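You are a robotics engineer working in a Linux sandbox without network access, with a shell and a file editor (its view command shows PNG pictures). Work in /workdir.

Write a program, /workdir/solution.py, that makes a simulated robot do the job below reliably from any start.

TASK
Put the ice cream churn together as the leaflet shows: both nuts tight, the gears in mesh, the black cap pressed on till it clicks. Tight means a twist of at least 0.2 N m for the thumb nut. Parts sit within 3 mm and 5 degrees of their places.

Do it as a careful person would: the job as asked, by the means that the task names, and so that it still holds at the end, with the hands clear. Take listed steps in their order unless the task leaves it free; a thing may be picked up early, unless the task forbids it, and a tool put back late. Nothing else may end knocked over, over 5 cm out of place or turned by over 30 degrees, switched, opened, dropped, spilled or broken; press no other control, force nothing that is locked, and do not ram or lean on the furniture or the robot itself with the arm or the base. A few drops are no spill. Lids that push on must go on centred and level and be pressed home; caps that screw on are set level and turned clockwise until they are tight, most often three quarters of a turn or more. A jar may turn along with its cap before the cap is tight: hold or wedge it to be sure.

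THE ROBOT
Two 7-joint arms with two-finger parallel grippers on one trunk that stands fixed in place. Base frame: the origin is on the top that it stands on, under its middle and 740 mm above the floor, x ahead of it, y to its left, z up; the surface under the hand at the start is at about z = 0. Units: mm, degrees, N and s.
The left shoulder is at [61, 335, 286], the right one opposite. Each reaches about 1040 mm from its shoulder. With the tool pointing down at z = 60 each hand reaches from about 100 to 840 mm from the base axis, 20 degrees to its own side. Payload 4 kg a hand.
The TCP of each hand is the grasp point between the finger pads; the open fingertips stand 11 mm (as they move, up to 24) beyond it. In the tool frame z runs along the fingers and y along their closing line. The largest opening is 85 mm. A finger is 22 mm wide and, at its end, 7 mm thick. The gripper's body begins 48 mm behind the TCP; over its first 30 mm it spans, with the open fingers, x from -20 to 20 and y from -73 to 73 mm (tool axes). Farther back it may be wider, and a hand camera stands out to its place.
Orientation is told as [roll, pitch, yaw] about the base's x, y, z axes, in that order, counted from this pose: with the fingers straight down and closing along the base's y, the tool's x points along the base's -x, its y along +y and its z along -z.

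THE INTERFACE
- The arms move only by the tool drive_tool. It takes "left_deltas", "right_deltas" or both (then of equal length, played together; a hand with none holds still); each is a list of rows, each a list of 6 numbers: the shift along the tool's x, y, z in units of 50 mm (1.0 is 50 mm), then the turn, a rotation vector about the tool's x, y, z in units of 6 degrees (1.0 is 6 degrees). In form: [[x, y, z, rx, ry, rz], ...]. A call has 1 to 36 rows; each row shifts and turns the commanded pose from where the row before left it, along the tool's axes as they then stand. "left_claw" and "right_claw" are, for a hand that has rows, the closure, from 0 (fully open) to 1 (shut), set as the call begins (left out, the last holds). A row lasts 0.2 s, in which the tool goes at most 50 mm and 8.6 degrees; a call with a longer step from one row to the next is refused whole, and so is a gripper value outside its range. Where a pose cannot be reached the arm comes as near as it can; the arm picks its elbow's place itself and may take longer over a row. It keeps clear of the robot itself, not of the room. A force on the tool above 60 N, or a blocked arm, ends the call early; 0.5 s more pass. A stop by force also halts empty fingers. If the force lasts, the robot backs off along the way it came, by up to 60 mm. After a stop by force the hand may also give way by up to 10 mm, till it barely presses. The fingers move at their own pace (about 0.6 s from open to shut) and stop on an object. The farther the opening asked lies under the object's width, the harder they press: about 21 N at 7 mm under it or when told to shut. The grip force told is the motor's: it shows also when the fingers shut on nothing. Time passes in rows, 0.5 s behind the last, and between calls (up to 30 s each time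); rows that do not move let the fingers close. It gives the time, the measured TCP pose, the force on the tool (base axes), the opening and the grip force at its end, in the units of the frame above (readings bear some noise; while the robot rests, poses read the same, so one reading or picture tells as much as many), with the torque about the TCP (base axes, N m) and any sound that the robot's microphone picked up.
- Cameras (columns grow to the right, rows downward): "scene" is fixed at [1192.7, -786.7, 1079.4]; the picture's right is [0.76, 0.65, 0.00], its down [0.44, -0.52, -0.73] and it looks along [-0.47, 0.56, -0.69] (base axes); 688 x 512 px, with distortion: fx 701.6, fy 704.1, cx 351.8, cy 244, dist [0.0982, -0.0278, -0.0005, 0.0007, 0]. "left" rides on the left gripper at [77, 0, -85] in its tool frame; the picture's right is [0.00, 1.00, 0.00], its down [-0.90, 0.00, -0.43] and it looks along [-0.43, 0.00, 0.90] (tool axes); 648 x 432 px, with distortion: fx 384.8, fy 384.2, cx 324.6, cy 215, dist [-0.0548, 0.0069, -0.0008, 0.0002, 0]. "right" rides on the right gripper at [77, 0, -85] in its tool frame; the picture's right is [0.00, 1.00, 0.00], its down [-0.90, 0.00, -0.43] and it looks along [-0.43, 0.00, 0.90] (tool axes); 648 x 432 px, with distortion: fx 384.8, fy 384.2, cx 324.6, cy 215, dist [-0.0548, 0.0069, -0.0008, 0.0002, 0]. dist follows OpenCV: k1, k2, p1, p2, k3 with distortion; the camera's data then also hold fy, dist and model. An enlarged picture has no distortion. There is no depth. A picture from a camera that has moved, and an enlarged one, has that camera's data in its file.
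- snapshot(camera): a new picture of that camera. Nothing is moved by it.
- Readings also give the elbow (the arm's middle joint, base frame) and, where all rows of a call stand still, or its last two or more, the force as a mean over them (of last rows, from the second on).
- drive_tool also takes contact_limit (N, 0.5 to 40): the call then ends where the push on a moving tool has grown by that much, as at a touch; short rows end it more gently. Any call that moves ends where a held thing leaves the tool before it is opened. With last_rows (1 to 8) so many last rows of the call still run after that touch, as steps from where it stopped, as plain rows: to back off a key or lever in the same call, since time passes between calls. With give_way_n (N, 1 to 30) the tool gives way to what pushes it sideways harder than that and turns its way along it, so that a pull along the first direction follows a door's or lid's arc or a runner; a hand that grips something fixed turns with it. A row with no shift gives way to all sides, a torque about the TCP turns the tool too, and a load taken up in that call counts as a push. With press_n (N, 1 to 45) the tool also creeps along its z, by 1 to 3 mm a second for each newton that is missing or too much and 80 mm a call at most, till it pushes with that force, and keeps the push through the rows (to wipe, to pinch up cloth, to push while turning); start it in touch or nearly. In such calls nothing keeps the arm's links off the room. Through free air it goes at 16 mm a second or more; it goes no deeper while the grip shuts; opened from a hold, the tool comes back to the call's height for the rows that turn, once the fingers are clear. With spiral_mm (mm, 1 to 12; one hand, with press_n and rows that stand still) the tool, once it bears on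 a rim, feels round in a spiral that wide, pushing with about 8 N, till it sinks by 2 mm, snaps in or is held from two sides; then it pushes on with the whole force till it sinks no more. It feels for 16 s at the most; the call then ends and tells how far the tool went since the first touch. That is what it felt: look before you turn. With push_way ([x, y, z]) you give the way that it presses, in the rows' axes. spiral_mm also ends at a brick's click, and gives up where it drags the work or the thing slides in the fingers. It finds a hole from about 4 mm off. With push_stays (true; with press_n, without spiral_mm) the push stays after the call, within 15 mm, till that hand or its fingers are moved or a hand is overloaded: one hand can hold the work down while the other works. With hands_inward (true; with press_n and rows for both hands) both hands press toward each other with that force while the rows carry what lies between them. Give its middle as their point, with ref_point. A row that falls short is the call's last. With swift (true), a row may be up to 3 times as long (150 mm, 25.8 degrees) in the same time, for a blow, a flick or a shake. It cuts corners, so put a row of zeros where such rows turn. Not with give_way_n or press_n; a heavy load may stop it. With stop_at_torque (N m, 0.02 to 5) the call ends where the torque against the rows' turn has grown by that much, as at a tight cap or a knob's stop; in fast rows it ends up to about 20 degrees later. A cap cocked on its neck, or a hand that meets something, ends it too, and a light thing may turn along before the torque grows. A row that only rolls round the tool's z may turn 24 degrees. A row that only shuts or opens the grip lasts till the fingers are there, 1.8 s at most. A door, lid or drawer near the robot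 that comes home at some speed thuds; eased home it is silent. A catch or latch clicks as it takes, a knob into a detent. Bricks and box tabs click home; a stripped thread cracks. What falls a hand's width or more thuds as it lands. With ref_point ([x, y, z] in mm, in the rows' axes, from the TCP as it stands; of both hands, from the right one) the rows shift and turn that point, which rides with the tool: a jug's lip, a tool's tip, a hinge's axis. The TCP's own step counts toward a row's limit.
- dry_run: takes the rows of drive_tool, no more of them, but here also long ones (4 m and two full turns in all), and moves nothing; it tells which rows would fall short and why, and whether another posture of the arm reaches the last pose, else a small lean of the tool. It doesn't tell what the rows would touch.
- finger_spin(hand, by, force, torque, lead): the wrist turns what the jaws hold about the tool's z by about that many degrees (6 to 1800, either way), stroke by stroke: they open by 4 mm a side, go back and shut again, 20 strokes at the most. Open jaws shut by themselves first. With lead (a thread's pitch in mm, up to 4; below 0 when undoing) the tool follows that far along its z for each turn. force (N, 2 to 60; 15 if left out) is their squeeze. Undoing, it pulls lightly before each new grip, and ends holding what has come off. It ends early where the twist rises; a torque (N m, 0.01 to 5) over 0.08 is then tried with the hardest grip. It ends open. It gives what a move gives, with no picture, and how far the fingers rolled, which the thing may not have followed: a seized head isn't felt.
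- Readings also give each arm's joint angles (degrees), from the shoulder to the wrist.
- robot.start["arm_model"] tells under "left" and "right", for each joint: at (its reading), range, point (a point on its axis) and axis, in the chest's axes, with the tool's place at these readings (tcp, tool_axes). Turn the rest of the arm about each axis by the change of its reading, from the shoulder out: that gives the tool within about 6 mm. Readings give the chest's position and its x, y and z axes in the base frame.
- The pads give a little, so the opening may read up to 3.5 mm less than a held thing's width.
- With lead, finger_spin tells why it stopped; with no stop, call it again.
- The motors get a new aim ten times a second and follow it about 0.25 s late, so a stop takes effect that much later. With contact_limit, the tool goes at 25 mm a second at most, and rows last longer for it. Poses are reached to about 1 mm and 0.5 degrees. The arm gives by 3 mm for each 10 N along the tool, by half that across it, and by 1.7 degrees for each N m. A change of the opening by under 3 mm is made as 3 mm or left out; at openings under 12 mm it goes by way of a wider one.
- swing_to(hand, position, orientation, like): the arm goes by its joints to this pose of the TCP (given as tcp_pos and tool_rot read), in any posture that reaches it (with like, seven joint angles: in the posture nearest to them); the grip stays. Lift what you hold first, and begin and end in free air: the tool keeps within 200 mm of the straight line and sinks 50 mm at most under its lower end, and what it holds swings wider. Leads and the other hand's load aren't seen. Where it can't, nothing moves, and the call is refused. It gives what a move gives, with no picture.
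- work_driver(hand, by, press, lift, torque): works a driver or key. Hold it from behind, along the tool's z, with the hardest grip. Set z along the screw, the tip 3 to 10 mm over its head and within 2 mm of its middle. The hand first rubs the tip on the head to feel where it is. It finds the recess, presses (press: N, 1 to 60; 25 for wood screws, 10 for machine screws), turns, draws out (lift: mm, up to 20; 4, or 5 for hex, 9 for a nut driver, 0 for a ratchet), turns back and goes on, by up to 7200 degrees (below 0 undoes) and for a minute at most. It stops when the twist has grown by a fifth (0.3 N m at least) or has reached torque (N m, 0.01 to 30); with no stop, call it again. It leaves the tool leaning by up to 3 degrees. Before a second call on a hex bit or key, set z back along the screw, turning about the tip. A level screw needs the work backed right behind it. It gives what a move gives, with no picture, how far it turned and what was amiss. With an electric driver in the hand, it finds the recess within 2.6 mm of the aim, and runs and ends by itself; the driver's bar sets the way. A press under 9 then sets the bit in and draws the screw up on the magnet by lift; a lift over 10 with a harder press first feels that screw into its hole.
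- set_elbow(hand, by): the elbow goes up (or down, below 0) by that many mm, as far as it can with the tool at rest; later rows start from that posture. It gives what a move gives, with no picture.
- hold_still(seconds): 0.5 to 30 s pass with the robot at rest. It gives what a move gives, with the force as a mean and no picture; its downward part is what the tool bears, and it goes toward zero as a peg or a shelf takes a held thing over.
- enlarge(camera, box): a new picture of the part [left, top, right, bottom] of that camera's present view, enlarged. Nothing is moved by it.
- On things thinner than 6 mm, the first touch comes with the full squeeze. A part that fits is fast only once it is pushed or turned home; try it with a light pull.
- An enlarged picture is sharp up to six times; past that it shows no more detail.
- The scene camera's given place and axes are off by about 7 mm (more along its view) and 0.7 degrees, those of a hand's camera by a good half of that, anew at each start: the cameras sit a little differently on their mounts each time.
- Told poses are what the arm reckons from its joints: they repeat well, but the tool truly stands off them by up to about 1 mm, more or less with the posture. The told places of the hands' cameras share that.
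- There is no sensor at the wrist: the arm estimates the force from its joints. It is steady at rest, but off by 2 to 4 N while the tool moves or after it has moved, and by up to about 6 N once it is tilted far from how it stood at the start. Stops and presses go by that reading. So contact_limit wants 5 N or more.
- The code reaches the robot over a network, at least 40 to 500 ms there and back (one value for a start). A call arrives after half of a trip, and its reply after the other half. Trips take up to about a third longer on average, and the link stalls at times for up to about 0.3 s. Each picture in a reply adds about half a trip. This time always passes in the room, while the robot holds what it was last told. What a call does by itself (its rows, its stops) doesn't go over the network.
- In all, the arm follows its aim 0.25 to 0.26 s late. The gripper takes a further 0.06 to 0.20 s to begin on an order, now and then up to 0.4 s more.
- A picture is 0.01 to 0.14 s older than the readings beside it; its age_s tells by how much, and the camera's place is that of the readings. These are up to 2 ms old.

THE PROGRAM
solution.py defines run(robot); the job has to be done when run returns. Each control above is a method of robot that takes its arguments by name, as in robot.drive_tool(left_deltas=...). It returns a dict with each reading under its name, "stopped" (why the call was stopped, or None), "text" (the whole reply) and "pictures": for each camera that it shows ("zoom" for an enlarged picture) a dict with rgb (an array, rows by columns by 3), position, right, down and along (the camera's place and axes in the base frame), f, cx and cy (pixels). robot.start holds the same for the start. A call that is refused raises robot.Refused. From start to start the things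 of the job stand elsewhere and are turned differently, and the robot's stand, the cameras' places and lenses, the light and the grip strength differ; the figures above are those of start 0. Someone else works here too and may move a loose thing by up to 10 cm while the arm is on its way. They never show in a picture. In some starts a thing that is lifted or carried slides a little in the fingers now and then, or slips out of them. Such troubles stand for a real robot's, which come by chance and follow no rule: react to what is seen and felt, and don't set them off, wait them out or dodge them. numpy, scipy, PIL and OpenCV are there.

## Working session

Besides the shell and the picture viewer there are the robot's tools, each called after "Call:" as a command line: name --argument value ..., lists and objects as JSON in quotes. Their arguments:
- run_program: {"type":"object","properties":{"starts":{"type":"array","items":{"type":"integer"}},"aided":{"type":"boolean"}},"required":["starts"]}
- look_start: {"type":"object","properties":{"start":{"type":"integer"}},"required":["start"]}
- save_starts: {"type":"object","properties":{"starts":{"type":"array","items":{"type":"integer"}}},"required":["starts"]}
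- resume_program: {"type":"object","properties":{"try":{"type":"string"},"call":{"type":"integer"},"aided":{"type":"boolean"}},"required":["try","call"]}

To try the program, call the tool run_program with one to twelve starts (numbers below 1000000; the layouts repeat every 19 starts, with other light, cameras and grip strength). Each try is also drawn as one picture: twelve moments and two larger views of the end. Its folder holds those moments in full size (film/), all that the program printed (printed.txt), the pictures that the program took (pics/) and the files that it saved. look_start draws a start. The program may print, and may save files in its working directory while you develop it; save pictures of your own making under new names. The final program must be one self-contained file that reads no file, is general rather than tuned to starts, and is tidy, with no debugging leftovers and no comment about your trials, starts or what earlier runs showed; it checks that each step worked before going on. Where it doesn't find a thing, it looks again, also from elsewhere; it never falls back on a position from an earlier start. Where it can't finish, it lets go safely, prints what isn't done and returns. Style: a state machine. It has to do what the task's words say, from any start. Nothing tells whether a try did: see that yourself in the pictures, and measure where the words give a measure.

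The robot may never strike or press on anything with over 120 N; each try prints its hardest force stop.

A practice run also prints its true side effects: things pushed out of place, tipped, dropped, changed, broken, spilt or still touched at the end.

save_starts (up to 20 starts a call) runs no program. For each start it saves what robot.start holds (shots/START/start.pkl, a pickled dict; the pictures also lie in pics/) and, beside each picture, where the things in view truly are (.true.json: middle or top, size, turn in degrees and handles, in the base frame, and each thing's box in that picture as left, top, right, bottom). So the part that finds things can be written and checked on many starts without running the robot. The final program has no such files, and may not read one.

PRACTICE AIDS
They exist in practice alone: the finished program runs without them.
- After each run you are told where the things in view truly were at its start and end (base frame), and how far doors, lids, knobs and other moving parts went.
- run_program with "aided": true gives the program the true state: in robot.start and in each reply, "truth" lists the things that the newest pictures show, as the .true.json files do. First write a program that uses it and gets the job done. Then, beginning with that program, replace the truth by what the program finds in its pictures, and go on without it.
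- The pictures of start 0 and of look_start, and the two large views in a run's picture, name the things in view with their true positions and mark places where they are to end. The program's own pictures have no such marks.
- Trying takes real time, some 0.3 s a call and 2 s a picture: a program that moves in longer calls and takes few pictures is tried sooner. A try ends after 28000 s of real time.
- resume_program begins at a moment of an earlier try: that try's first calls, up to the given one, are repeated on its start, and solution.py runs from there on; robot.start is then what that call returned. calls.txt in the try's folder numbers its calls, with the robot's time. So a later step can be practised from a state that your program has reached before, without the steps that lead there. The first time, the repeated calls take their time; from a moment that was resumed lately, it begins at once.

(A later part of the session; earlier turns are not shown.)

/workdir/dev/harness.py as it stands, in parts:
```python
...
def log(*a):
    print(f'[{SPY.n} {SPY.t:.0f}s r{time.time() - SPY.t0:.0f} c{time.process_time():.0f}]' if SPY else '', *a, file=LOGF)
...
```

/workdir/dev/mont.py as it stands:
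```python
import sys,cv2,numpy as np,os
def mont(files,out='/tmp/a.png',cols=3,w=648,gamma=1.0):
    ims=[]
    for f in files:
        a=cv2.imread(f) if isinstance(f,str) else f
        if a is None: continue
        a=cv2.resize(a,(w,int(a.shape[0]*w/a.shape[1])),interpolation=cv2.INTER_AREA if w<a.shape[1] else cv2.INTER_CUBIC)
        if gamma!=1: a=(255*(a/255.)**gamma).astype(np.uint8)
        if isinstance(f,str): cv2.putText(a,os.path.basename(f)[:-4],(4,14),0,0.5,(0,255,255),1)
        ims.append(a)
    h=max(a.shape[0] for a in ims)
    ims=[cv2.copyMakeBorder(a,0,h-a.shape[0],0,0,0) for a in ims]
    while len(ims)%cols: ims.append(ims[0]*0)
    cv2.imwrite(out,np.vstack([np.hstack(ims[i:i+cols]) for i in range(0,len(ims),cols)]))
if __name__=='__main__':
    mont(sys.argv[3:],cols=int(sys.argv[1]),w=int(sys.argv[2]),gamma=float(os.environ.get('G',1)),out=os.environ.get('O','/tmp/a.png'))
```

```bash
cd /workdir/runs/008_start11; grep -v RECOG log.txt | cut -c1-330 | sed -n 14,95p
```

```text
[16 30s r56 c4]     drive_tool {'left_deltas': 34, 'left_claw': 1.0} [640.6, 218.7, 379.2] [-0.1, 0.0, -134.9] [-1.1, -1.4, -1.0] 0.0 j [110.3, -49.0]  
[18 38s r72 c5]     drive_tool {'left_deltas': 34, 'left_claw': 1.0} [420.7, -100.0, 379.0] [-0.1, -0.1, -0.1] [-1.2, -0.8, -0.6] 0.0 j [102.5, 125.4]  
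[20 46s r88 c5]     drive_tool {'left_deltas': 34, 'left_claw': 1.0} [640.4, 379.0, 379.6] [-0.1, 0.0, -135.3] [-0.5, -2.1, -0.4] 0.0 j [108.5, -31.4]  
[21 46s r93 c7] TRACK 003_21_track_pail match 0.63 len 6145 (498.8 -54.6 10.9 yaw 90.0 tilt 0.0) d=[ 0.07 -0.01 -0.12] r=[-0.01  0.01 -0.01]
[22 52s r104 c7]     drive_tool {'left_deltas': 15, 'left_claw': 1.0} [421.5, -101.8, 379.4] [0.0, 0.1, -134.8] [-0.4, -0.9, -0.7] 0.0 j [104.3, -86.1]  
[24 66s r138 c19]     drive_tool {'left_deltas': 12, 'left_claw': 0.0} [425.6, 257.5, 226.5] [-0.3, 0.0, -104.7] [-2.9, -1.8, 1.1] 85.1 j [61.6, -72.1]  
[26 70s r145 c19]     drive_tool {'left_deltas': 12, 'left_claw': 0.0} [492.2, 159.0, 251.7] [-5.3, -13.9, -164.1] [1.0, -2.1, -0.1] 85.1 j [91.1, -23.3]  
[28 78s r161 c24]     drive_tool {'left_deltas': 8, 'left_claw': 0.0} [588.0, 185.1, 242.4] [-0.2, 0.0, 165.1] [0.0, -1.8, 0.7] 85.1 j [76.5, 7.6]  
[30 80s r167 c25]     drive_tool {'left_deltas': 9, 'left_claw': 0.0} [672.2, 414.4, 223.8] [0.2, 0.0, -164.8] [-1.5, -0.3, 2.0] 85.1 j [84.2, 2.7]  
[32 92s r192 c33]     drive_tool {'left_deltas': 8, 'left_claw': 0.0} [547.7, 317.6, 224.7] [0.2, 0.1, 165.2] [-1.3, -1.0, 0.6] 85.1 j [67.8, 22.7]  
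[34 94s r198 c34]     drive_tool {'left_deltas': 8, 'left_claw': 0.0} [437.7, 204.5, 244.1] [-10.1, 17.4, 133.6] [0.9, -2.7, -0.3] 85.1 j [37.1, 25.9]  
[36 104s r222 c42]     drive_tool {'left_deltas': 7, 'left_claw': 0.0} [539.4, 90.6, 236.2] [-6.1, 18.8, 134.2] [1.8, -0.1, 1.1] 85.1 j [42.1, 23.6]  
[38 108s r229 c42]     drive_tool {'left_deltas': 12, 'left_claw': 0.0} [648.9, 143.2, 224.2] [0.1, -0.1, -165.1] [-0.3, -2.8, 1.8] 85.1 j [83.8, -23.8]  
[40 118s r253 c50]     drive_tool {'left_deltas': 8, 'left_claw': 0.0} [432.2, 94.4, 239.6] [-0.4, 0.1, 165.1] [0.0, 0.1, 1.1] 85.1 j [66.2, -11.6]  
[42 121s r261 c50]     drive_tool {'left_deltas': 12, 'left_claw': 0.0} [287.8, 41.2, 220.8] [-0.2, 0.3, 105.0] [0.5, -1.3, 1.2] 85.1 j [58.1, 23.0]  
[43 121s r268 c53] STATE choose
[43 121s r268 c53] STATE approach plan right canister final from (509.3 -420.3 8.8 yaw -0.8 tilt 0.4) lean 0 grip [ 37.21  13.54 121.41] goal (498.8 -54.6 22.9 yaw 30.0 tilt 0.0)
[44 131s r281 c53]     drive_tool {'left_deltas': 26} [400.3, 559.1, 380.1] [-0.2, 0.4, -89.8] [0.1, -3.0, 3.2] 85.1 j [90.2, -43.6]  
[45 132s r283 c53]     drive_tool {'right_deltas': 1, 'right_claw': 0.0} [399.8, -559.8, 379.3] [-0.1, -0.1, 90.0] [0.3, 1.8, -1.9] 85.1 j [89.1, -62.5]  
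[48 133s r288 c53]     drive_tool {'right_deltas': 1, 'right_claw': 0.6} [399.8, -559.8, 379.3] [-0.1, -0.1, 90.1] [0.3, 1.9, -1.8] 33.4 j [89.1, -62.5]  
[49 134s r290 c53]     drive_tool {'right_deltas': 2} [399.8, -559.8, 379.3] [-0.1, -0.1, 90.0] [0.3, 1.9, -1.8] 33.4 j [89.1, -62.5]  
[51 138s r297 c54]     drive_tool {'right_deltas': 10, 'right_claw': 0.68} [548.9, -406.5, 174.8] [0.2, -0.5, 109.1] [0.4, 0.7, -1.5] 26.2 j [62.8, -77.9]  
[53 139s r302 c54]     drive_tool {'right_deltas': 2} [548.5, -406.2, 176.0] [0.5, 0.1, 109.1] [1.0, 0.5, -0.9] 26.2 j [63.1, -78.5]  
[54 139s r304 c55] TRACK 009_54_track_canister match 0.73 len 631 (509.8 -421.0 10.6 yaw 0.4 tilt 0.0) d=[ 0.45 -0.7   1.75] r=[-0.13 -0.38  1.21]
[54 139s r304 c55] STATE grasp canister
[55 143s r309 c55]     drive_tool {'right_deltas': 12, 'contact_limit': 6.0} [547.3, -405.7, 132.6] [-0.4, -0.1, 110.5] [1.2, 1.9, 0.8] 26.2 j [55.7, -79.3]  
[56 144s r312 c55]     drive_tool {'right_deltas': 1, 'right_claw': 1.0} [547.4, -405.8, 132.8] [-0.3, 0.0, 110.5] [1.6, 1.5, 0.6] 4.6 j [55.9, -79.3]  
[57 146s r317 c55]     drive_tool {'right_deltas': 6} [546.9, -406.0, 167.5] [-0.2, 0.0, 110.5] [0.3, 1.3, -1.4] 4.6 j [60.9, -77.7]  
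[57 146s r317 c55] STATE carry canister
[58 146s r320 c55] HELD 010_58_held_canister match 0.80 len 411 tool axes d=[-0.76 -0.48  0.58] r=[ 0.35 -0.06  0.02] hold [ -0.76  39.12 121.99]
[59 148s r325 c55]     drive_tool {'right_deltas': 25} [547.0, -406.5, 317.1] [-0.5, -0.2, 110.4] [1.6, 1.2, -1.0] 0.0 j [84.0, -72.7] stopped in row 7 (right hand): the held thing left the tool; the commanded pose is now the measured one {'heard': 'thud'}
[59 148s r325 c55] TROUBLE carry the canister slipped out of the fingers
[59 148s r325 c55] STATE recover canister
[60 150s r328 c55]     drive_tool {'right_deltas': 6} [547.3, -406.3, 346.9] [-0.4, -0.3, 110.4] [-1.1, 1.2, -1.1] 0.0 j [89.2, -72.0]  
[60 150s r328 c55] STATE choose canister
[60 150s r328 c55] STATE survey canister
[61 152s r332 c55]     drive_tool {'right_deltas': 7, 'right_claw': 1.0} [640.1, -379.9, 379.9] [-0.2, -0.2, 135.0] [0.2, 0.8, -0.5] 0.0 j [108.4, -48.6]  
[63 157s r340 c56]     drive_tool {'right_deltas': 15, 'right_claw': 1.0} [420.4, -379.8, 379.9] [-0.2, 0.1, 45.1] [1.1, 0.1, -0.3] 0.0 j [87.4, -130.0]  
[64 157s r344 c57] STATE choose canister
[64 157s r344 c58] STATE approach plan right canister final from (507.3 -422.3 10.4 yaw -1.6 tilt 0.3) lean 0 grip [ 30.34 -25.45 118.41] goal (498.8 -54.6 22.9 yaw 45.0 tilt 0.0)
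[65 161s r350 c58]     drive_tool {'right_deltas': 9, 'right_claw': 0.68} [536.5, -445.5, 174.4] [-0.2, 0.0, 48.3] [0.5, -0.3, 0.1] 27.0 j [60.0, -128.5]  
[67 162s r354 c58]     drive_tool {'right_deltas': 2} [537.4, -446.7, 173.9] [-0.2, -0.1, 48.3] [0.1, -0.3, -1.0] 27.0 j [59.9, -128.3]  
[68 162s r356 c58] TRACK 012_68_track_canister match 0.71 len 617 (506.9 -421.8 10.6 yaw -0.1 tilt 0.1) d=[-0.43  0.51  0.17] r=[0.32 0.15 1.5 ]
[68 162s r356 c58] STATE grasp canister
[69 166s r360 c58]     drive_tool {'right_deltas': 12, 'contact_limit': 6.0} [537.1, -446.8, 129.9] [0.4, 0.1, 49.9] [2.1, 1.0, -1.2] 27.0 j [54.2, -127.4]  
[70 167s r364 c58]     drive_tool {'right_deltas': 1, 'right_claw': 1.0} [537.2, -446.7, 130.0] [0.3, 0.1, 49.9] [1.8, 0.5, -1.0] 4.6 j [54.2, -127.5]  
[71 169s r369 c58]     drive_tool {'right_deltas': 6} [537.9, -446.5, 165.0] [0.3, 0.0, 49.9] [-0.5, -0.3, 0.3] 0.0 j [59.4, -126.8] stopped in row 6 (right hand): the held thing left the tool; the commanded pose is now the measured one 
[71 169s r369 c58] TROUBLE grasp the canister slipped out of the fingers
[71 169s r369 c58] STATE recover canister
[72 171s r372 c58]     drive_tool {'right_deltas': 6} [538.0, -446.4, 195.1] [0.4, 0.1, 49.9] [-0.1, -0.9, -0.9] 0.0 j [64.1, -125.8]  
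[72 171s r372 c58] STATE choose canister
[72 171s r372 c58] STATE survey canister
[73 174s r378 c58]     drive_tool {'right_deltas': 15, 'right_claw': 1.0} [640.1, -380.0, 379.6] [-0.1, -0.2, 135.0] [-0.5, 0.4, -1.9] 0.0 j [108.7, -48.9]  
[75 178s r387 c59]     drive_tool {'right_deltas': 15, 'right_claw': 1.0} [420.3, -379.0, 380.5] [-0.3, 0.0, 45.0] [3.6, 1.0, -1.2] 0.0 j [87.2, -130.4]  
[76 178s r390 c60] STATE choose canister
[76 178s r391 c60] STATE approach plan right canister final from (508.9 -424.7 10.9 yaw -0.5 tilt 0.3) lean 0 grip [-30.34  25.45 121.41] goal (498.8 -54.6 22.9 yaw 45.0 tilt 0.0)
[77 182s r397 c60]     drive_tool {'right_deltas': 8, 'right_claw': 0.68} [478.0, -396.9, 176.9] [0.0, -0.2, 49.7] [1.5, 0.0, 0.9] 27.0 j [54.9, -132.7]  
[79 184s r400 c60]     drive_tool {'right_deltas': 2} [477.9, -397.0, 178.2] [-0.5, 0.0, 49.6] [1.1, 0.1, -1.8] 27.0 j [54.7, -133.2]  
[80 184s r403 c61] TRACK 014_80_track_canister match 0.70 len 619 (508.9 -424.4 10.3 yaw 1.0 tilt 0.2) d=[ 0.04  0.26 -0.64] r=[0.14 0.05 1.48]
[80 184s r403 c61] STATE grasp canister
[81 188s r408 c61]     drive_tool {'right_deltas': 13, 'contact_limit': 6.0} [478.2, -398.8, 132.0] [-0.1, 0.2, 51.0] [1.4, -0.5, -1.0] 27.0 j [47.7, -133.3]  
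[82 189s r411 c61]     drive_tool {'right_deltas': 1, 'right_claw': 1.0} [478.2, -399.0, 132.0] [-0.1, 0.2, 51.0] [0.0, -0.3, -0.2] 4.6 j [47.7, -133.4]  
[83 191s r417 c61]     drive_tool {'right_deltas': 6} [479.2, -398.7, 167.1] [0.0, 0.1, 51.0] [0.3, 1.3, -4.1] 4.6 j [53.6, -131.3]  
[83 191s r417 c61] STATE carry canister
[84 191s r419 c61] HELD 015_84_held_canister match 0.82 len 430 tool axes d=[-1.47  0.08 -0.18] r=[-0.24 -0.26 -1.57] hold [ -1.47 -39.52 121.23]
[85 196s r433 c61]     drive_tool {'right_deltas': 24} [459.6, -56.7, 252.4] [-0.3, 0.0, 93.2] [0.8, 1.4, -1.9] 4.6 j [73.7, -138.0]  
[86 198s r438 c61]     set_elbow {'hand': 'right', 'by': 24.16} [459.9, -56.8, 252.6] [-0.3, 0.0, 93.2] [2.1, 0.9, -3.8] 4.6 j [71.9, -131.2]  
[86 198s r438 c61] STATE align canister
[87 200s r442 c61]     drive_tool {'right_deltas': 6} [416.0, -98.1, 252.5] [-0.3, 0.0, 93.2] [1.2, 2.1, -1.2] 4.6 j [67.5, -128.8]  
[89 202s r450 c61]     drive_tool {'right_deltas': 6} [459.4, -56.9, 252.1] [-0.3, 0.5, 93.3] [0.8, -1.7, -3.2] 4.6 j [72.1, -131.1]  
[91 202s r454 c61] HELD 016_91_held_canister match 0.80 len 422 tool axes d=[0.32 0.37 0.05] r=[-0.17  0.13  0.21] hold [ -1.15 -39.15 121.28]
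[91 202s r455 c62] TRACK 017_91_track_pail match 0.74 len 1954 (499.5 -56.1 10.8 yaw 90.1 tilt 0.0) d=[ 0.69 -1.52 -0.1 ] r=[-0.02 -0.03  0.11]
[91 202s r455 c62] STATE insert canister
[92 205s r460 c62]     drive_tool {'right_deltas': 5} [460.4, -58.7, 243.5] [-0.4, 0.2, 93.7] [2.9, 0.7, -3.0] 4.6 j [70.4, -130.5]  
[93 210s r474 c62]     drive_tool {'right_deltas': 24, 'contact_limit': 6.0} [460.2, -58.6, 142.1] [-0.4, 0.3, 93.8] [0.4, 0.6, -1.1] 4.6 j [55.0, -134.6]  
[94 211s r477 c62]     drive_tool {'right_deltas': 1, 'right_claw': 0.83} [460.8, -58.6, 142.9] [-0.4, 0.2, 94.3] [0.8, 1.0, 1.6] 14.8 j [55.1, -134.1]  
[95 213s r481 c62]     drive_tool {'right_deltas': 6} [460.8, -58.8, 174.9] [-0.4, 0.2, 94.2] [-0.3, 1.3, -0.9] 14.8 j [59.8, -132.7]  
[95 213s r481 c62] STATE verify canister
[96 214s r484 c62]     drive_tool {'right_deltas': 1, 'right_claw': 0.0} [460.8, -58.8, 174.6] [-0.4, 0.3, 94.3] [0.0, 1.3, -0.8] 85.1 j [59.8, -132.7]  
[97 214s r486 c63] TRACK 018_97_track_canister match 0.80 len 540 (499.4 -56.3 20.9 yaw 45.7 tilt 0.1) d=[-0.07 -0.14  0.1 ] r=[-0.07  0.01  0.6 ]
[97 214s r486 c63] STATE choose canister
[97 214s r513 c89] STATE approach plan right freezer block final from (604.3 -287.6 11.0 yaw 90.5 tilt 0.4) lean 0 grip [ -2.5    0.   111.92] goal (455.6 -12.4 22.8 yaw 135.1 tilt 0.0)
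```

```bash
cd /workdir/dev; cat > lv.py <<'E'
import sys,re
d=sys.argv[1]; a=int(sys.argv[2]) if len(sys.argv)>2 else 0; b=int(sys.argv[3]) if len(sys.argv)>3 else 10**9
mode=sys.argv[4] if len(sys.argv)>4 else ''
import glob
d=glob.glob('/workdir/runs/'+d.replace(':','_start'))[0]
for l in open(d+'/log.txt'):
    m=re.match(r'\[(\d+) (\d+)s r(\d+) c(\d+)\]\s*(.*)',l)
    if not m:
        if a<=n<=b: print(l.rstrip()[:200])
        continue
    n=int(m[1]); t=m[5]
    if not a<=n<=b: continue
    call=re.match(r'(drive_tool|set_elbow|finger_spin|hold_still|swing_to)',t)
    special=call and re.search(r'stopped|heard|contact|press|finger_spin|reach',t)
    if 'a' not in mode and ((call and not special) or t.startswith('RECOG') and 'r' not in mode): continue
    if t.startswith('STATE') and not t.startswith(('STATE approach','STATE survey')) and 'a' not in mode: continue
    t=re.sub(r"'(left|right)_deltas': ",'n',t); t=re.sub(r"'(left|right)_claw': ",'claw ',t); t=t.replace('drive_tool ','').replace("'",'').replace('; the commanded pose is now the measured one','').replace('freezer block','block').replace('freezerblock','block')
    t=re.sub(r' j \[.*?\]','',t) if 'j' not in mode else t
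    t=re.sub(r'push_way: \[.*?\]','',t); t=re.sub(r'\s+',' ',t).replace(', ',' ').replace('[ ','[').replace(' ]',']')
    print(f'{n} {m[2]}s'+(f' r{m[3]} c{m[4]}' if 't' in mode else ''),t[:int(330)])
E
python3 lv.py 008:11 97 400 t
```

```text
97 214s r486 c63 TRACK 018_97_track_canister match 0.80 len 540 (499.4 -56.3 20.9 yaw 45.7 tilt 0.1) d=[-0.07 -0.14 0.1] r=[-0.07 0.01 0.6]
97 214s r513 c89 STATE approach plan right block final from (604.3 -287.6 11.0 yaw 90.5 tilt 0.4) lean 0 grip [-2.5 0. 111.92] goal (455.6 -12.4 22.8 yaw 135.1 tilt 0.0)
101 246s r558 c90 TRACK 019_101_track_block match 0.60 len 336 (604.5 -288.5 12.0 yaw 89.8 tilt 0.4) d=[0.18 -0.84 1.07] r=[0.37 0.24 -0.66]
102 250s r563 c90 {n12 contact_limit: 6.0} [604.2 -290.2 124.3] [-0.1 -0.6 89.9] [0.8 0.0 0.4] 39.5 
105 253s r574 c90 HELD 020_105_held_block match 0.57 len 309 tool axes d=[0.6 -0.07 -0.34] r=[-0.04 0.13 -0.05] hold [-1.9 -0.07 111.58]
111 263s r600 c90 HELD 021_111_held_block match 0.57 len 309 tool axes d=[0.08 -0.08 -0.29] r=[0.16 -0.04 -0.08] hold [-1.82 -0.15 111.28]
111 263s r601 c91 TRACK 022_111_track_pail match 0.70 len 2174 (499.4 -55.9 10.8 yaw 90.1 tilt 0.0) d=[-0.11 0.2 0.04] r=[0.01 0.02 -0.05]
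113 271s r619 c91 {n26 contact_limit: 6.0} [457.3 -12.5 134.3] [0.1 -0.2 135.2] [0.2 -0.9 2.2] 17.9 
116 275s r628 c92 TRACK 023_116_track_block match 0.65 len 173 (453.8 -11.3 21.9 yaw 135.2 tilt 1.3) d=[-1.69 0.85 1.05] r=[0.62 1.12 0.18]
116 275s r645 c108 STATE approach plan right block final from (604.4 -210.5 10.2 yaw -90.2 tilt 0.2) lean 0 grip [-2.5 0. 111.92] goal (543.3 -99.7 22.8 yaw -44.9 tilt 0.0)
120 296s r680 c109 TRACK 024_120_track_block match 0.69 len 333 (604.6 -211.1 10.7 yaw -90.0 tilt 0.4) d=[0.19 -0.6 0.41] r=[-0.24 -0.4 0.23]
121 300s r685 c109 {n12 contact_limit: 6.0} [604.3 -206.0 123.1] [0.0 0.2 90.0] [-0.1 1.7 -0.7] 39.1 
124 303s r696 c109 HELD 025_124_held_block match 0.56 len 241 tool axes d=[0.99 0.22 0.44] r=[-0.38 0.82 0.49] hold [3.49 0.22 112.35]
130 311s r719 c109 HELD 026_130_held_block match 0.55 len 237 tool axes d=[0.32 -0.27 -0.19] r=[0.14 0.19 -0.26] hold [3.81 -0.05 112.16]
130 311s r720 c110 TRACK 027_130_track_pail match 0.61 len 1389 (499.7 -56.1 11.0 yaw 90.0 tilt 0.1) d=[0.32 -0.18 0.19] r=[-0.03 0.03 -0.09]
132 320s r732 c110 {n26 contact_limit: 6.0} [543.2 -97.3 134.2] [-0.1 -1.1 135.1] [1.4 -0.9 -1.9] 17.9 
135 323s r737 c110 TRACK 028_135_track_block match 0.61 len 129 (542.9 -99.3 21.7 yaw -44.3 tilt 0.6) d=[-0.65 0.68 0.68] r=[-0.15 0.59 0.67]
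135 323s r747 c119 STATE approach plan right block final from (401.9 -333.2 10.8 yaw -44.9 tilt 0.3) lean 0 grip [-2.5 0. 111.92] goal (543.6 -12.3 23.0 yaw 45.0 tilt 0.0)
139 338s r762 c120 TRACK 029_139_track_block match 0.70 len 341 (401.3 -334.5 11.0 yaw -44.9 tilt 0.4) d=[-0.64 -1.37 0.2] r=[-0.57 0.17 -0.03]
140 341s r765 c120 {n13 contact_limit: 6.0} [400.5 -330.7 123.5] [0.0 0.5 134.8] [-0.7 1.2 -0.2] 39.1 
143 344s r771 c120 HELD 030_143_held_block match 0.65 len 274 tool axes d=[-0.46 0.46 0.2] r=[-0.33 -0.25 -0.1] hold [2.04 0.46 112.11]
150 356s r789 c120 HELD 031_150_held_block match 0.57 len 241 tool axes d=[0.3 0.3 0.39] r=[-0.14 0.38 0.14] hold [2.34 0.77 112.51]
150 356s r790 c121 TRACK 032_150_track_pail match 0.63 len 1401 (499.2 -56.2 10.8 yaw 90.2 tilt 0.0) d=[-0.49 -0.11 -0.2] r=[0.05 0. 0.17]
152 364s r802 c121 {n26 contact_limit: 6.0} [541.1 -12.8 133.8] [-0.2 -0.2 -134.6] [1.5 1.9 -2.3] 17.9 
155 367s r807 c121 TRACK 033_155_track_block match 0.56 len 134 (539.1 -11.5 20.8 yaw 44.2 tilt 1.6) d=[-3.86 0.76 0.03] r=[0.6 1.52 -0.94]
155 367s r807 c121 TROUBLE verify the block isnt home
156 370s r823 c135 STATE approach plan right block final from (464.8 -209.5 10.9 yaw 89.9 tilt 0.5) lean 0 grip [-2.5 0. 111.92] goal (542.9 -12.3 22.8 yaw 45.2 tilt 0.0)
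160 388s r841 c136 TRACK 034_160_track_block match 0.64 len 309 (464.7 -211.6 10.5 yaw 89.9 tilt 0.3) d=[-0.14 -2.09 -0.37] r=[0.26 0.49 0.05]
161 392s r845 c136 {n13 contact_limit: 6.0} [465.4 -213.4 123.0] [-0.2 0.3 -90.3] [0.4 1.1 -0.7] 39.1 
164 395s r855 c136 HELD 035_164_held_block match 0.64 len 274 tool axes d=[0.29 0.15 -0.07] r=[-0.07 0.1 -0.15] hold [2.79 0.15 111.85]
165 397s r859 c136 {n18} [465.1 -213.2 254.7] [-0.1 0.4 -90.3] [1.5 1.3 -1.8] 0.0 stopped in row 5 (right hand): the held thing left the tool 
165 397s r859 c136 TROUBLE carry the block slipped out of the fingers
166 398s r876 c150 STATE approach plan right block final from (539.1 -11.5 20.8 yaw 44.2 tilt 1.6) lean 2 grip [-2.5 0. 111.92] goal (542.9 -12.3 22.8 yaw 45.2 tilt 0.0)
170 417s r905 c151 TRACK 036_170_track_block match 0.52 len 140 (539.3 -11.3 20.9 yaw 44.0 tilt 1.7) d=[0.25 0.23 0.03] r=[0.1 -0.02 -0.21]
171 420s r910 c151 {n12 contact_limit: 6.0} [541.5 -13.4 132.4] [-1.6 -0.7 -136.2] [0.9 0.4 -0.4] 25.8 
174 423s r923 c151 HELD 037_174_held_block match 0.45 len 193 tool axes d=[-1.33 0.82 -0.22] r=[-0.53 -0.39 -0.71] hold [1.17 0.82 111.69]
180 431s r950 c152 HELD 038_180_held_block match 0.57 len 241 tool axes d=[3.36 0.94 -0.54] r=[-0.81 2.47 -1.06] hold [4.52 1.76 111.15]
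180 431s r951 c153 TRACK 039_180_track_pail match 0.64 len 1342 (499.1 -56.5 10.6 yaw 89.9 tilt 0.2) d=[-0.09 -0.25 -0.16] r=[-0.05 0.13 -0.24]
182 440s r973 c153 {n26 contact_limit: 6.0} [543.8 -11.2 132.9] [-1.6 -2.0 -136.6] [0.8 -0.3 0.2] 17.9 
185 443s r983 c153 TRACK 040_185_track_block match 0.60 len 117 (541.8 -11.5 21.4 yaw 45.8 tilt 0.5) d=[-1.25 1.16 0.81] r=[-0.13 0.48 0.9]
185 443s r983 c153 STATE survey block
189 452s r1005 c158 STATE approach plan right block final from (466.2 -210.1 13.0 yaw 89.0 tilt 0.7) lean 1 grip [-2.5 0. 111.92] goal (455.2 -100.3 22.6 yaw -135.1 tilt 0.0)
193 466s r1029 c159 TRACK 042_193_track_block match 0.62 len 344 (466.7 -210.0 12.2 yaw 89.3 tilt 0.5) d=[0.54 0.1 -0.74] r=[-0.13 -0.44 0.34]
194 470s r1034 c159 {n13 contact_limit: 6.0} [467.2 -212.5 123.5] [0.3 -0.7 89.0] [1.3 1.0 1.6] 39.9 
197 472s r1044 c159 HELD 043_197_held_block match 0.56 len 302 tool axes d=[0.04 -0.17 -0.48] r=[0.06 -0.09 -0.07] hold [-2.46 -0.17 111.43]
203 484s r1072 c159 HELD 044_203_held_block match 0.53 len 284 tool axes d=[0.12 0.36 0.14] r=[-0.11 0.11 0.18] hold [-2.34 0.19 111.58]
203 484s r1073 c160 TRACK 045_203_track_pail match 0.76 len 1887 (498.8 -56.3 10.7 yaw 89.9 tilt 0.2) d=[-0.29 0.19 0.08] r=[0.08 -0.01 -0.01]
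205 492s r1090 c160 {n26 contact_limit: 6.0} [456.9 -97.4 133.8] [-0.1 -0.2 -135.1] [0.5 1.5 0.3] 17.9 
208 495s r1098 c161 TRACK 046_208_track_block match 0.65 len 170 (452.3 -101.9 22.1 yaw -134.7 tilt 1.9) d=[-2.59 -1.86 1.34] r=[-1.46 1.28 0.38]
208 495s r1098 c161 TROUBLE verify the block isnt home
209 498s r1113 c173 STATE approach plan right block final from (452.3 -101.9 22.1 yaw -134.7 tilt 1.9) lean 2 grip [-2.5 0. 111.92] goal (454.9 -100.1 22.7 yaw -135.1 tilt 0.0)
213 512s r1136 c173 TRACK 047_213_track_block match 0.64 len 187 (452.5 -102.4 22.1 yaw -134.7 tilt 2.2) d=[0.17 -0.48 0.07] r=[-0.19 0.11 0.07]
214 516s r1141 c173 {n13 contact_limit: 6.0} [456.7 -95.4 134.2] [0.2 -1.9 -134.7] [1.9 1.1 -0.9] 25.1 
217 519s r1153 c174 HELD 048_217_held_block match 0.40 len 220 tool axes d=[1.71 0.06 -0.74] r=[-0.17 1.46 0.17] hold [-0.79 0.06 111.17]
223 527s r1173 c174 HELD 049_223_held_block match 0.51 len 274 tool axes d=[0.39 0.42 0.1] r=[-0.11 0.1 0.36] hold [-0.4 0.48 111.27]
223 527s r1174 c175 TRACK 050_223_track_pail match 0.74 len 1807 (498.9 -56.3 10.8 yaw 89.8 tilt 0.2) d=[0.06 0.02 0.06] r=[-0.01 0.01 -0.09]
225 536s r1191 c175 {n26 contact_limit: 6.0} [457.5 -95.5 133.0] [-0.2 -1.5 -134.7] [2.3 2.2 -0.9] 17.9 
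228 538s r1200 c175 TRACK 051_228_track_block match 0.58 len 149 (452.6 -101.7 20.7 yaw -135.8 tilt 1.4) d=[-2.34 -1.78 -0.13] r=[-1. 0.97 -0.61]
228 538s r1200 c175 TROUBLE verify the block isnt home
229 541s r1216 c189 STATE approach plan right block final from (452.6 -101.7 20.7 yaw -135.8 tilt 1.4) lean 1 grip [-2.5 0. 113.92] goal (454.9 -100.0 22.8 yaw -135.2 tilt 0.0)
233 557s r1240 c189 TRACK 052_233_track_block match 0.64 len 186 (453.1 -101.4 20.5 yaw -135.8 tilt 1.2) d=[0.56 0.35 -0.14] r=[0.15 -0.2 0.03]
234 560s r1244 c189 {n12 contact_limit: 6.0} [457.0 -96.7 135.3] [-0.1 -0.9 -135.7] [1.1 0.4 -2.1] 25.1 
237 563s r1254 c190 HELD 053_237_held_block match 0.42 len 231 tool axes d=[1.32 -0.23 -0.84] r=[0.2 0.68 0.79] hold [-1.18 -0.23 113.08]
243 571s r1273 c190 HELD 054_243_held_block match 0.54 len 290 tool axes d=[0.04 0.51 0.15] r=[-0.31 -0.21 0.4] hold [-1.14 0.27 113.23]
243 571s r1274 c191 TRACK 055_243_track_pail match 0.75 len 1827 (499.0 -56.5 10.7 yaw 89.9 tilt 0.1) d=[0.15 -0.22 -0.11] r=[-0.02 -0.03 0.09]
245 580s r1295 c191 {n26 contact_limit: 6.0} [456.0 -97.3 135.3] [-0.1 -0.7 -134.2] [2.2 0.7 -2.4] 17.9 
248 582s r1302 c191 TRACK 056_248_track_block match 0.60 len 163 (452.8 -101.5 21.9 yaw -134.7 tilt 1.4) d=[-2.29 -1.22 1.23] r=[-1.19 0.69 0.36]
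248 582s r1302 c192 STATE approach plan right paddle final from (443.5 210.4 12.0 yaw 90.2 tilt 0.3) lean 15 grip [-3.99 0. 169.9] goal (499.4 -56.3 27.7 yaw 60.0 tilt 0.0)
252 588s r1314 c192 TRACK 057_252_track_paddle match 0.57 len 147 (445.0 209.5 11.9 yaw 90.3 tilt 0.5) d=[1.45 -0.96 -0.06] r=[0.48 -0.58 0.02]
253 591s r1318 c192 {n12 contact_limit: 6.0} [444.7 205.8 181.9] [0.5 15.4 -89.4] [2.7 1.4 1.9] 28.1 
256 594s r1329 c193 HELD 058_256_held_paddle match 0.67 len 133 tool axes d=[-0.59 0.01 0.02] r=[-0.38 -0.16 0.64] hold [-40.71 0.01 165.16]
262 603s r1354 c193 HELD 059_262_held_paddle match 0.62 len 125 tool axes d=[-0.28 0.01 0.05] r=[-0.15 -0.04 0.53] hold [-40.98 0.02 165.21]
262 603s r1354 c194 TRACK 060_262_track_canister match 0.85 len 844 (499.4 -56.7 21.2 yaw 45.7 tilt 0.1) d=[-0.02 -0.4 0.32] r=[-0.02 0.01 -0.]
264 612s r1373 c194 {n26 contact_limit: 6.0} [497.9 -58.5 196.0] [-0.2 15.3 -118.8] [1.2 1.4 0.0] 5.7 
268 616s r1388 c194 TRACK 061_268_track_paddle match 0.56 len 246 (500.5 -60.2 25.3 yaw 61.2 tilt 0.3) d=[1.13 -3.53 -0.4] r=[-0.29 0.12 1.22]
268 616s r1388 c194 TROUBLE verify the paddle isnt home
269 619s r1391 c194 STATE approach plan right paddle final from (500.5 -60.2 25.3 yaw 61.2 tilt 0.3) lean 0 grip [0. 0. 167.43] goal (499.4 -56.7 27.7 yaw 60.0 tilt 0.0)
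273 622s r1401 c195 TRACK 062_273_track_paddle match 0.50 len 128 (498.1 -62.6 25.3 yaw 63.5 tilt 1.3) d=[-2.43 -2.37 0.02] r=[0.15 1.18 2.25]
274 626s r1407 c195 {n13 contact_limit: 6.0} [502.5 -60.7 192.5] [-0.9 -0.6 -116.6] [0.9 0.8 0.4] 27.7 
277 629s r1420 c195 HELD 063_277_held_paddle match 0.53 len 124 tool axes d=[-1.12 -0.31 -0.03] r=[0.14 -0.56 0.19] hold [-1.12 -0.31 167.39]
283 636s r1442 c195 HELD 064_283_held_paddle match 0.55 len 127 tool axes d=[-0.02 0.11 0.07] r=[-0.1 0.03 1.07] hold [-1.14 -0.2 167.46]
283 636s r1443 c196 TRACK 065_283_track_canister match 0.82 len 1011 (499.3 -56.8 21.1 yaw 45.7 tilt 0.1) d=[-0.12 -0.08 -0.11] r=[-0. 0.02 -0.]
285 641s r1455 c196 {n26 contact_limit: 6.0} [499.3 -55.6 276.2] [0.0 0.3 -118.7] [-0.1 0.9 -1.4] 5.7 stopped in row 9 (right hand): the force on the tool changed by as much as was asked; the commanded pose now lies on the rows line as far along as the tool got 
286 658s r1523 c196 {n5 press_n: 8.0  spiral_mm: 3.0} [499.0 -58.6 268.6] [0.1 1.8 -115.9] [0.4 -3.3 5.4] 5.7 {the right tool went since the first touch: [-1.1 -3.5 -6.1]}
286 658s r1523 c196 TROUBLE insert the paddle stays 73.5 mm above its seat
288 660s r1532 c197 HELD 066_288_held_paddle match 0.54 len 166 tool axes d=[28.87 -0.54 -1.97] r=[0.16 11.38 -2.43] hold [27.73 -0.74 165.49]
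294 667s r1554 c197 HELD 067_294_held_paddle match 0.58 len 170 tool axes d=[0.13 0.33 0.13] r=[-0.25 0.16 -0.43] hold [27.86 -0.41 165.62]
294 667s r1555 c198 TRACK 068_294_track_canister match 0.71 len 1053 (499.1 -58.0 20.8 yaw 45.7 tilt 0.1) d=[-0.21 -1.22 -0.26] r=[-0.02 -0.01 0.01]
296 676s r1578 c198 {n26 contact_limit: 6.0} [501.3 -52.9 194.2] [0.3 -11.0 -121.4] [1.2 -0.6 -2.0] 5.7 
300 680s r1591 c199 TRACK 069_300_track_paddle match 0.53 len 191 (500.3 -59.3 25.7 yaw 60.7 tilt 0.7) d=[1.19 -1.32 -0.01] r=[-0.55 -0.37 0.71]
300 680s r1592 c199 STATE approach plan right lid final from (644.6 -401.2 10.4 yaw -0.1 tilt 0.8) lean 1 grip [0. 0. 37.03] goal (499.1 -58.0 130.7 yaw 30.0 tilt 0.0)
304 687s r1607 c200 TRACK 070_304_track_lid match 0.84 len 396 (645.3 -403.1 10.8 yaw 1.2 tilt 0.0) d=[0.68 -1.91 0.45] r=[0.72 0.15 1.27]
305 691s r1612 c200 {n12 contact_limit: 6.0} [645.5 -402.1 48.0] [0.1 -0.1 -164.1] [1.0 0.5 -0.9] 48.3 
308 694s r1624 c201 HELD 071_308_held_lid match 0.85 len 353 tool axes d=[-0.22 -0.17 10.17] r=[0.2 -0.24 -2.49] hold [-0.22 -0.17 47.2]
316 704s r1661 c201 HELD 072_316_held_lid match 0.78 len 326 tool axes d=[0.05 0. -0.07] r=[0.06 0.08 -0.89] hold [-0.17 -0.16 47.13]
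316 704s r1661 c202 TRACK 073_316_track_canister match 0.78 len 252 (499.4 -57.6 20.9 yaw 45.7 tilt 0.1) d=[0.28 0.34 0.1] r=[-0. -0.04 0.01]
316 704s r1662 c202 TRACK 074_316_track_paddle match 0.77 len 4 (501.6 -59.9 25.7 yaw 61.6 tilt 1.1) d=[1.33 -0.59 0.02] r=[-0.18 -0.47 0.9]
318 709s r1670 c202 {n6 contact_limit: 6.0} [499.7 -56.7 230.9] [0.0 0.2 -138.2] [-0.2 1.2 0.6] 25.8 
319 713s r1680 c202 {n14 contact_limit: 6.0} [500.4 -56.4 176.5] [0.0 0.3 -138.2] [2.0 -0.3 0.5] 25.8 
320 714s r1688 c202 {n5 press_n: 15.0 } [500.7 -56.1 176.5] [0.1 0.5 -138.2] [-3.0 -1.4 14.6] 25.8 
324 719s r1700 c202 TRACK 075_324_track_lid match 0.80 len 364 (500.0 -57.4 128.9 yaw 30.3 tilt 0.2) d=[-0.79 -1.56 -0.42] r=[-0.49 0.21 0.1]
324 719s r1700 c203 STATE approach plan right bridge final from (528.8 100.4 20.2 yaw -0.0 tilt 0.4) lean 0 grip [0. 21. 15.47] goal (499.0 -56.5 160.7 yaw 89.9 tilt 0.0)
328 725s r1713 c203 TRACK 076_328_track_bridge match 0.72 len 563 (529.2 98.9 20.8 yaw 0.1 tilt 0.9) d=[0.39 -1.48 0.6] r=[-0.46 -0.27 0.08]
329 729s r1718 c203 {n13 contact_limit: 6.0} [529.2 122.1 36.3] [1.0 0.4 179.8] [1.5 2.3 0.1] 85.1 
332 732s r1732 c203 HELD 077_332_held_bridge match 0.68 len 386 tool axes d=[-0.11 -0.17 0.68] r=[0.67 -0.32 -0.05] hold [-0.11 20.83 16.15]
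340 742s r1764 c204 HELD 078_340_held_bridge match 0.77 len 440 tool axes d=[-0.01 0.04 0.23] r=[0.74 -0.28 0.03] hold [-0.11 20.87 16.38]
340 742s r1764 c204 TRACK 079_340_track_pail match 0.76 len 1504 (499.1 -56.1 10.6 yaw 89.9 tilt 0.2) d=[0.03 0.35 -0.04] r=[0.01 0.03 -0.03]
340 742s r1764 c204 TRACK 080_340_track_paddle match 0.00 len 0 (501.6 -59.9 25.7 yaw 61.6 tilt 1.1) d=[0. 0. 0.] r=[0. 0. 0.]
340 742s r1764 c204 TROUBLE align the paddle isnt where it was
342 745s r1773 c205 HELD 081_342_held_bridge match 0.78 len 443 tool axes d=[0.22 -0.06 -0.09] r=[0.34 -0.01 0.02] hold [0.11 20.8 16.29]
350 751s r1801 c205 HELD 082_350_held_bridge match 0.72 len 412 tool axes d=[0.65 -0.21 1.65] r=[0.07 -1.38 0.12] hold [0.76 20.59 17.94]
350 751s r1801 c206 TRACK 083_350_track_pail match 0.76 len 1532 (499.3 -56.1 10.7 yaw 90.2 tilt 0.1) d=[0.24 0.05 0.03] r=[-0.05 -0.11 0.33]
350 751s r1801 c206 TRACK 084_350_track_paddle match 0.00 len 0 (501.6 -59.9 25.7 yaw 61.6 tilt 1.1) d=[0. 0. 0.] r=[0. 0. 0.]
350 751s r1801 c206 TROUBLE align the paddle isnt where it was
352 754s r1811 c206 HELD 085_352_held_bridge match 0.76 len 440 tool axes d=[-0.46 0.09 1.27] r=[0.06 1.17 -0.1] hold [0.3 20.68 19.21]
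360 760s r1837 c206 HELD 086_360_held_bridge match 0.78 len 451 tool axes d=[-0.22 0.06 0.19] r=[-0.14 0.12 -0.04] hold [0.08 20.74 19.4]
360 760s r1838 c207 TRACK 087_360_track_pail match 0.75 len 1542 (499.6 -56.2 10.7 yaw 90.2 tilt 0.1) d=[0.25 -0.13 0.04] r=[0.03 -0.11 0.03]
360 760s r1838 c207 TRACK 088_360_track_paddle match 0.00 len 0 (501.6 -59.9 25.7 yaw 61.6 tilt 1.1) d=[0. 0. 0.] r=[0. 0. 0.]
360 760s r1838 c207 TROUBLE align the paddle isnt where it was
360 760s r1838 c207 DEV STOP
360 760s r1838 c207 END
```

```bash
cd /workdir/dev; R=../runs/008_start11; python3 - <<'E'
import glob,cv2,numpy as np
from mont import mont
R='/workdir/runs/008_start11/'
ims=[]
for n in ('033','061','060','074','075','079','080','078'):
    a=cv2.imread(glob.glob(R+f'ov_{n}_*')[0])
    ims+=[a[:,i:i+648] for i in range(0,a.shape[1],648)]
mont(ims,cols=4,w=480)
E
python3 lv.py 008:7 40 75 | cut -c1-200; python3 lv.py 008:4 185 400 a| cut -c1-200
```

```text
45 126s STATE approach plan right canister final from (478.3 -268.1 10.1 yaw -0.7 tilt 0.6) lean 1 grip [-30.34 -25.45 115.41] goal (549.3 93.7 23.1 yaw 14.9 tilt 0.0)
54 141s GONE 009_54_gone_canister
54 141s STATE survey canister
59 154s STATE approach plan right canister final from (478.2 -265.8 10.4 yaw 0.9 tilt 1.0) lean 1 grip [-30.34 -25.45 115.41] goal (549.3 93.7 23.1 yaw 14.9 tilt 0.0)
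63 159s TRACK 011_63_track_canister match 0.77 len 524 (478.2 -264.0 10.0 yaw -0.8 tilt 0.1) d=[0.05 1.78 -0.35] r=[1.09 0.04 -1.63]
64 163s {n13 contact_limit: 6.0} [446.5 -290.1 126.0] [0.0 -0.3 -50.8] [0.5 1.1 0.6] 26.9 
67 166s HELD 012_67_held_canister match 0.85 len 411 tool axes d=[0.67 -0.48 0.09] r=[0.42 0.16 -0.42] hold [0.67 39.12 115.5]
73 175s HELD 013_73_held_canister match 0.78 len 377 tool axes d=[0.23 -0.34 -0.15] r=[0.1 0.06 -0.15] hold [0.91 38.78 115.35]
73 175s TRACK 014_73_track_pail match 0.71 len 2183 (549.8 95.5 10.4 yaw 90.1 tilt 0.1) d=[0.54 1.83 -0.67] r=[-0. 0.04 0.17]
75 184s {n24 contact_limit: 6.0} [526.5 63.1 136.6] [0.4 0.0 -35.5] [0.3 1.2 -2.6] 4.4 
185 455s HELD 041_185_held_paddle match 0.52 len 107 tool axes d=[-0.29 0.02 0.01] r=[-0.1 -0.02 0.29] hold [-41.33 -0.63 164.98]
185 455s TRACK 042_185_track_canister match 0.85 len 859 (549.8 -54.9 20.9 yaw 29.9 tilt 0.2) d=[-0.58 -0.3 0.08] r=[-0.04 0.12 0.]
185 455s STATE insert paddle
186 458s {n5} [547.1 -59.1 306.9] [0.8 15.9 -118.5] [-0.6 -0.4 0.5] 5.5 
187 464s {n26 contact_limit: 6.0} [548.5 -59.8 197.3] [0.6 15.9 -118.5] [-2.6 -0.4 1.0] 5.5 
188 466s {n1 claw 0.82} [548.7 -60.0 197.0] [0.8 15.8 -118.5] [0.1 0.3 -0.4] 16.1 
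189 468s {n6} [543.9 -67.6 227.5] [0.8 15.8 -118.5] [-1.4 0.1 -2.7] 16.1 
189 468s STATE verify paddle
190 469s {n1 claw 0.0} [543.8 -67.6 227.0] [0.7 15.8 -118.5] [-1.4 0.1 -2.8] 84.7 
191 469s TRACK 043_191_track_paddle match 0.69 len 301 (550.8 -55.2 26.1 yaw 61.6 tilt 0.2) d=[0.99 -0.33 0.15] r=[-0.2 0.03 1.59]
191 469s STATE choose paddle
191 469s STATE approach plan right lid final from (658.8 -450.1 11.3 yaw -0.2 tilt 1.4) lean 1 grip [0. 0. 37.03] goal (549.8 -54.9 131.0 yaw 45.0 tilt 0.0)
192 475s {n12 claw 0.44} [658.4 -449.1 196.0] [1.5 0.4 -150.1] [-2.1 0.2 0.1] 48.0 
194 477s {n7} [657.3 -448.9 93.1] [1.4 0.3 -150.1] [-1.7 0.5 0.6] 48.0 
195 477s TRACK 044_195_track_lid match 0.81 len 385 (659.0 -449.4 10.9 yaw -1.7 tilt 0.1) d=[0.13 0.71 -0.4] r=[1.07 1.02 -1.43]
195 477s STATE grasp lid
196 482s {n13 contact_limit: 6.0} [659.0 -449.9 48.4] [-0.1 -0.1 -151.6] [-1.1 -0.7 -0.8] 48.0 
197 483s {n1 claw 1.0} [658.9 -449.9 48.4] [-0.1 -0.1 -151.6] [-1.1 -0.6 -0.7] 24.5 
198 485s {n6} [658.7 -450.1 83.2] [-0.1 -0.1 -151.6] [-0.4 0.2 -3.5] 24.5 
198 485s STATE carry lid
199 485s HELD 045_199_held_lid match 0.83 len 312 tool axes d=[0.05 -0.04 0.41] r=[-0.03 0.07 1.41] hold [0.05 -0.04 37.44]
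200 491s {n24} [551.2 -54.9 245.8] [0.1 -0.1 -103.8] [-0.9 0.3 -0.2] 24.5 
200 491s STATE align lid
201 493s {n6} [564.8 2.5 245.7] [0.1 -0.2 -103.9] [-2.8 0.6 -1.8] 24.5 
204 496s {n6} [549.7 -55.3 246.2] [-0.3 0.1 -103.4] [-1.0 0.7 -1.5] 24.5 
207 496s HELD 046_207_held_lid match 0.82 len 308 tool axes d=[0.04 -0.02 -0.05] r=[0.01 -0.03 -0.04] hold [0.09 -0.06 37.4]
207 496s TRACK 047_207_track_canister match 0.76 len 315 (550.2 -54.7 20.9 yaw 29.9 tilt 0.1) d=[0.33 0.15 -0.02] r=[0.08 -0.05 0.]
207 496s TRACK 048_207_track_paddle match 0.55 len 14 (551.8 -55.4 26.2 yaw 61.5 tilt 0.6) d=[0.95 -0.19 0.01] r=[-0.2 -0.53 -0.12]
207 496s STATE insert lid
208 500s {n5} [550.0 -54.9 233.7] [0.1 -0.2 -103.9] [-0.9 0.1 -0.2] 24.5 
209 502s {n6 contact_limit: 6.0} [550.4 -54.8 221.0] [0.1 -0.2 -103.8] [-1.7 -1.0 -0.5] 24.5 
210 506s {n14 contact_limit: 6.0} [550.5 -55.4 166.4] [0.1 -0.2 -103.8] [-2.3 0.4 0.4] 24.5 
211 508s {n5 press_n: 15.0 } [550.9 -55.2 166.3] [0.2 -0.1 -103.9] [-6.2 -1.9 14.5] 24.0 
212 510s {n1 claw 0.6} [551.0 -55.1 166.3] [0.2 -0.1 -103.9] [-1.4 -0.1 0.0] 34.3 
213 512s {n6} [550.6 -55.8 189.3] [0.2 -0.1 -103.9] [-0.5 -0.8 -1.7] 34.3 
213 512s STATE verify lid
214 513s {n1 claw 0.0} [550.6 -55.8 189.0] [0.1 -0.1 -103.9] [-0.5 -0.8 -1.8] 85.2 
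215 513s TRACK 049_215_track_lid match 0.80 len 364 (551.3 -54.7 128.8 yaw 44.7 tilt 0.2) d=[0.34 0.46 -0.14] r=[-0.02 0.32 -0.05]
215 513s STATE choose lid
215 513s STATE approach plan right bridge final from (579.7 100.4 20.6 yaw 0.1 tilt 0.4) lean 0 grip [2.5 21. 15.47] goal (549.5 -54.7 161.0 yaw 89.9 tilt 0.0)
215 513s TROUBLE approach no clear way to the bridge
215 513s STATE recover bridge
216 517s {n6} [549.7 -55.5 219.9] [0.2 -0.1 -103.9] [-1.4 -0.2 -2.2] 85.2 
216 517s STATE choose bridge
216 517s STATE approach plan right bridge final from (579.7 100.4 20.6 yaw 0.1 tilt 0.4) lean 0 grip [2.5 21. 15.47] goal (549.5 -54.7 161.0 yaw 89.9 tilt 0.0)
216 517s TROUBLE approach no clear way to the bridge
216 517s STATE recover bridge
217 520s {n6} [550.2 -55.6 249.1] [0.2 -0.1 -103.9] [-1.0 -0.5 -2.1] 85.2 
217 520s STATE choose bridge
217 520s STATE approach plan right bridge final from (579.7 100.4 20.6 yaw 0.1 tilt 0.4) lean 0 grip [2.5 21. 15.47] goal (549.5 -54.7 161.0 yaw 89.9 tilt 0.0)
217 520s TROUBLE approach no clear way to the bridge
217 520s STATE recover bridge
217 520s DEV STOP
217 520s END
```

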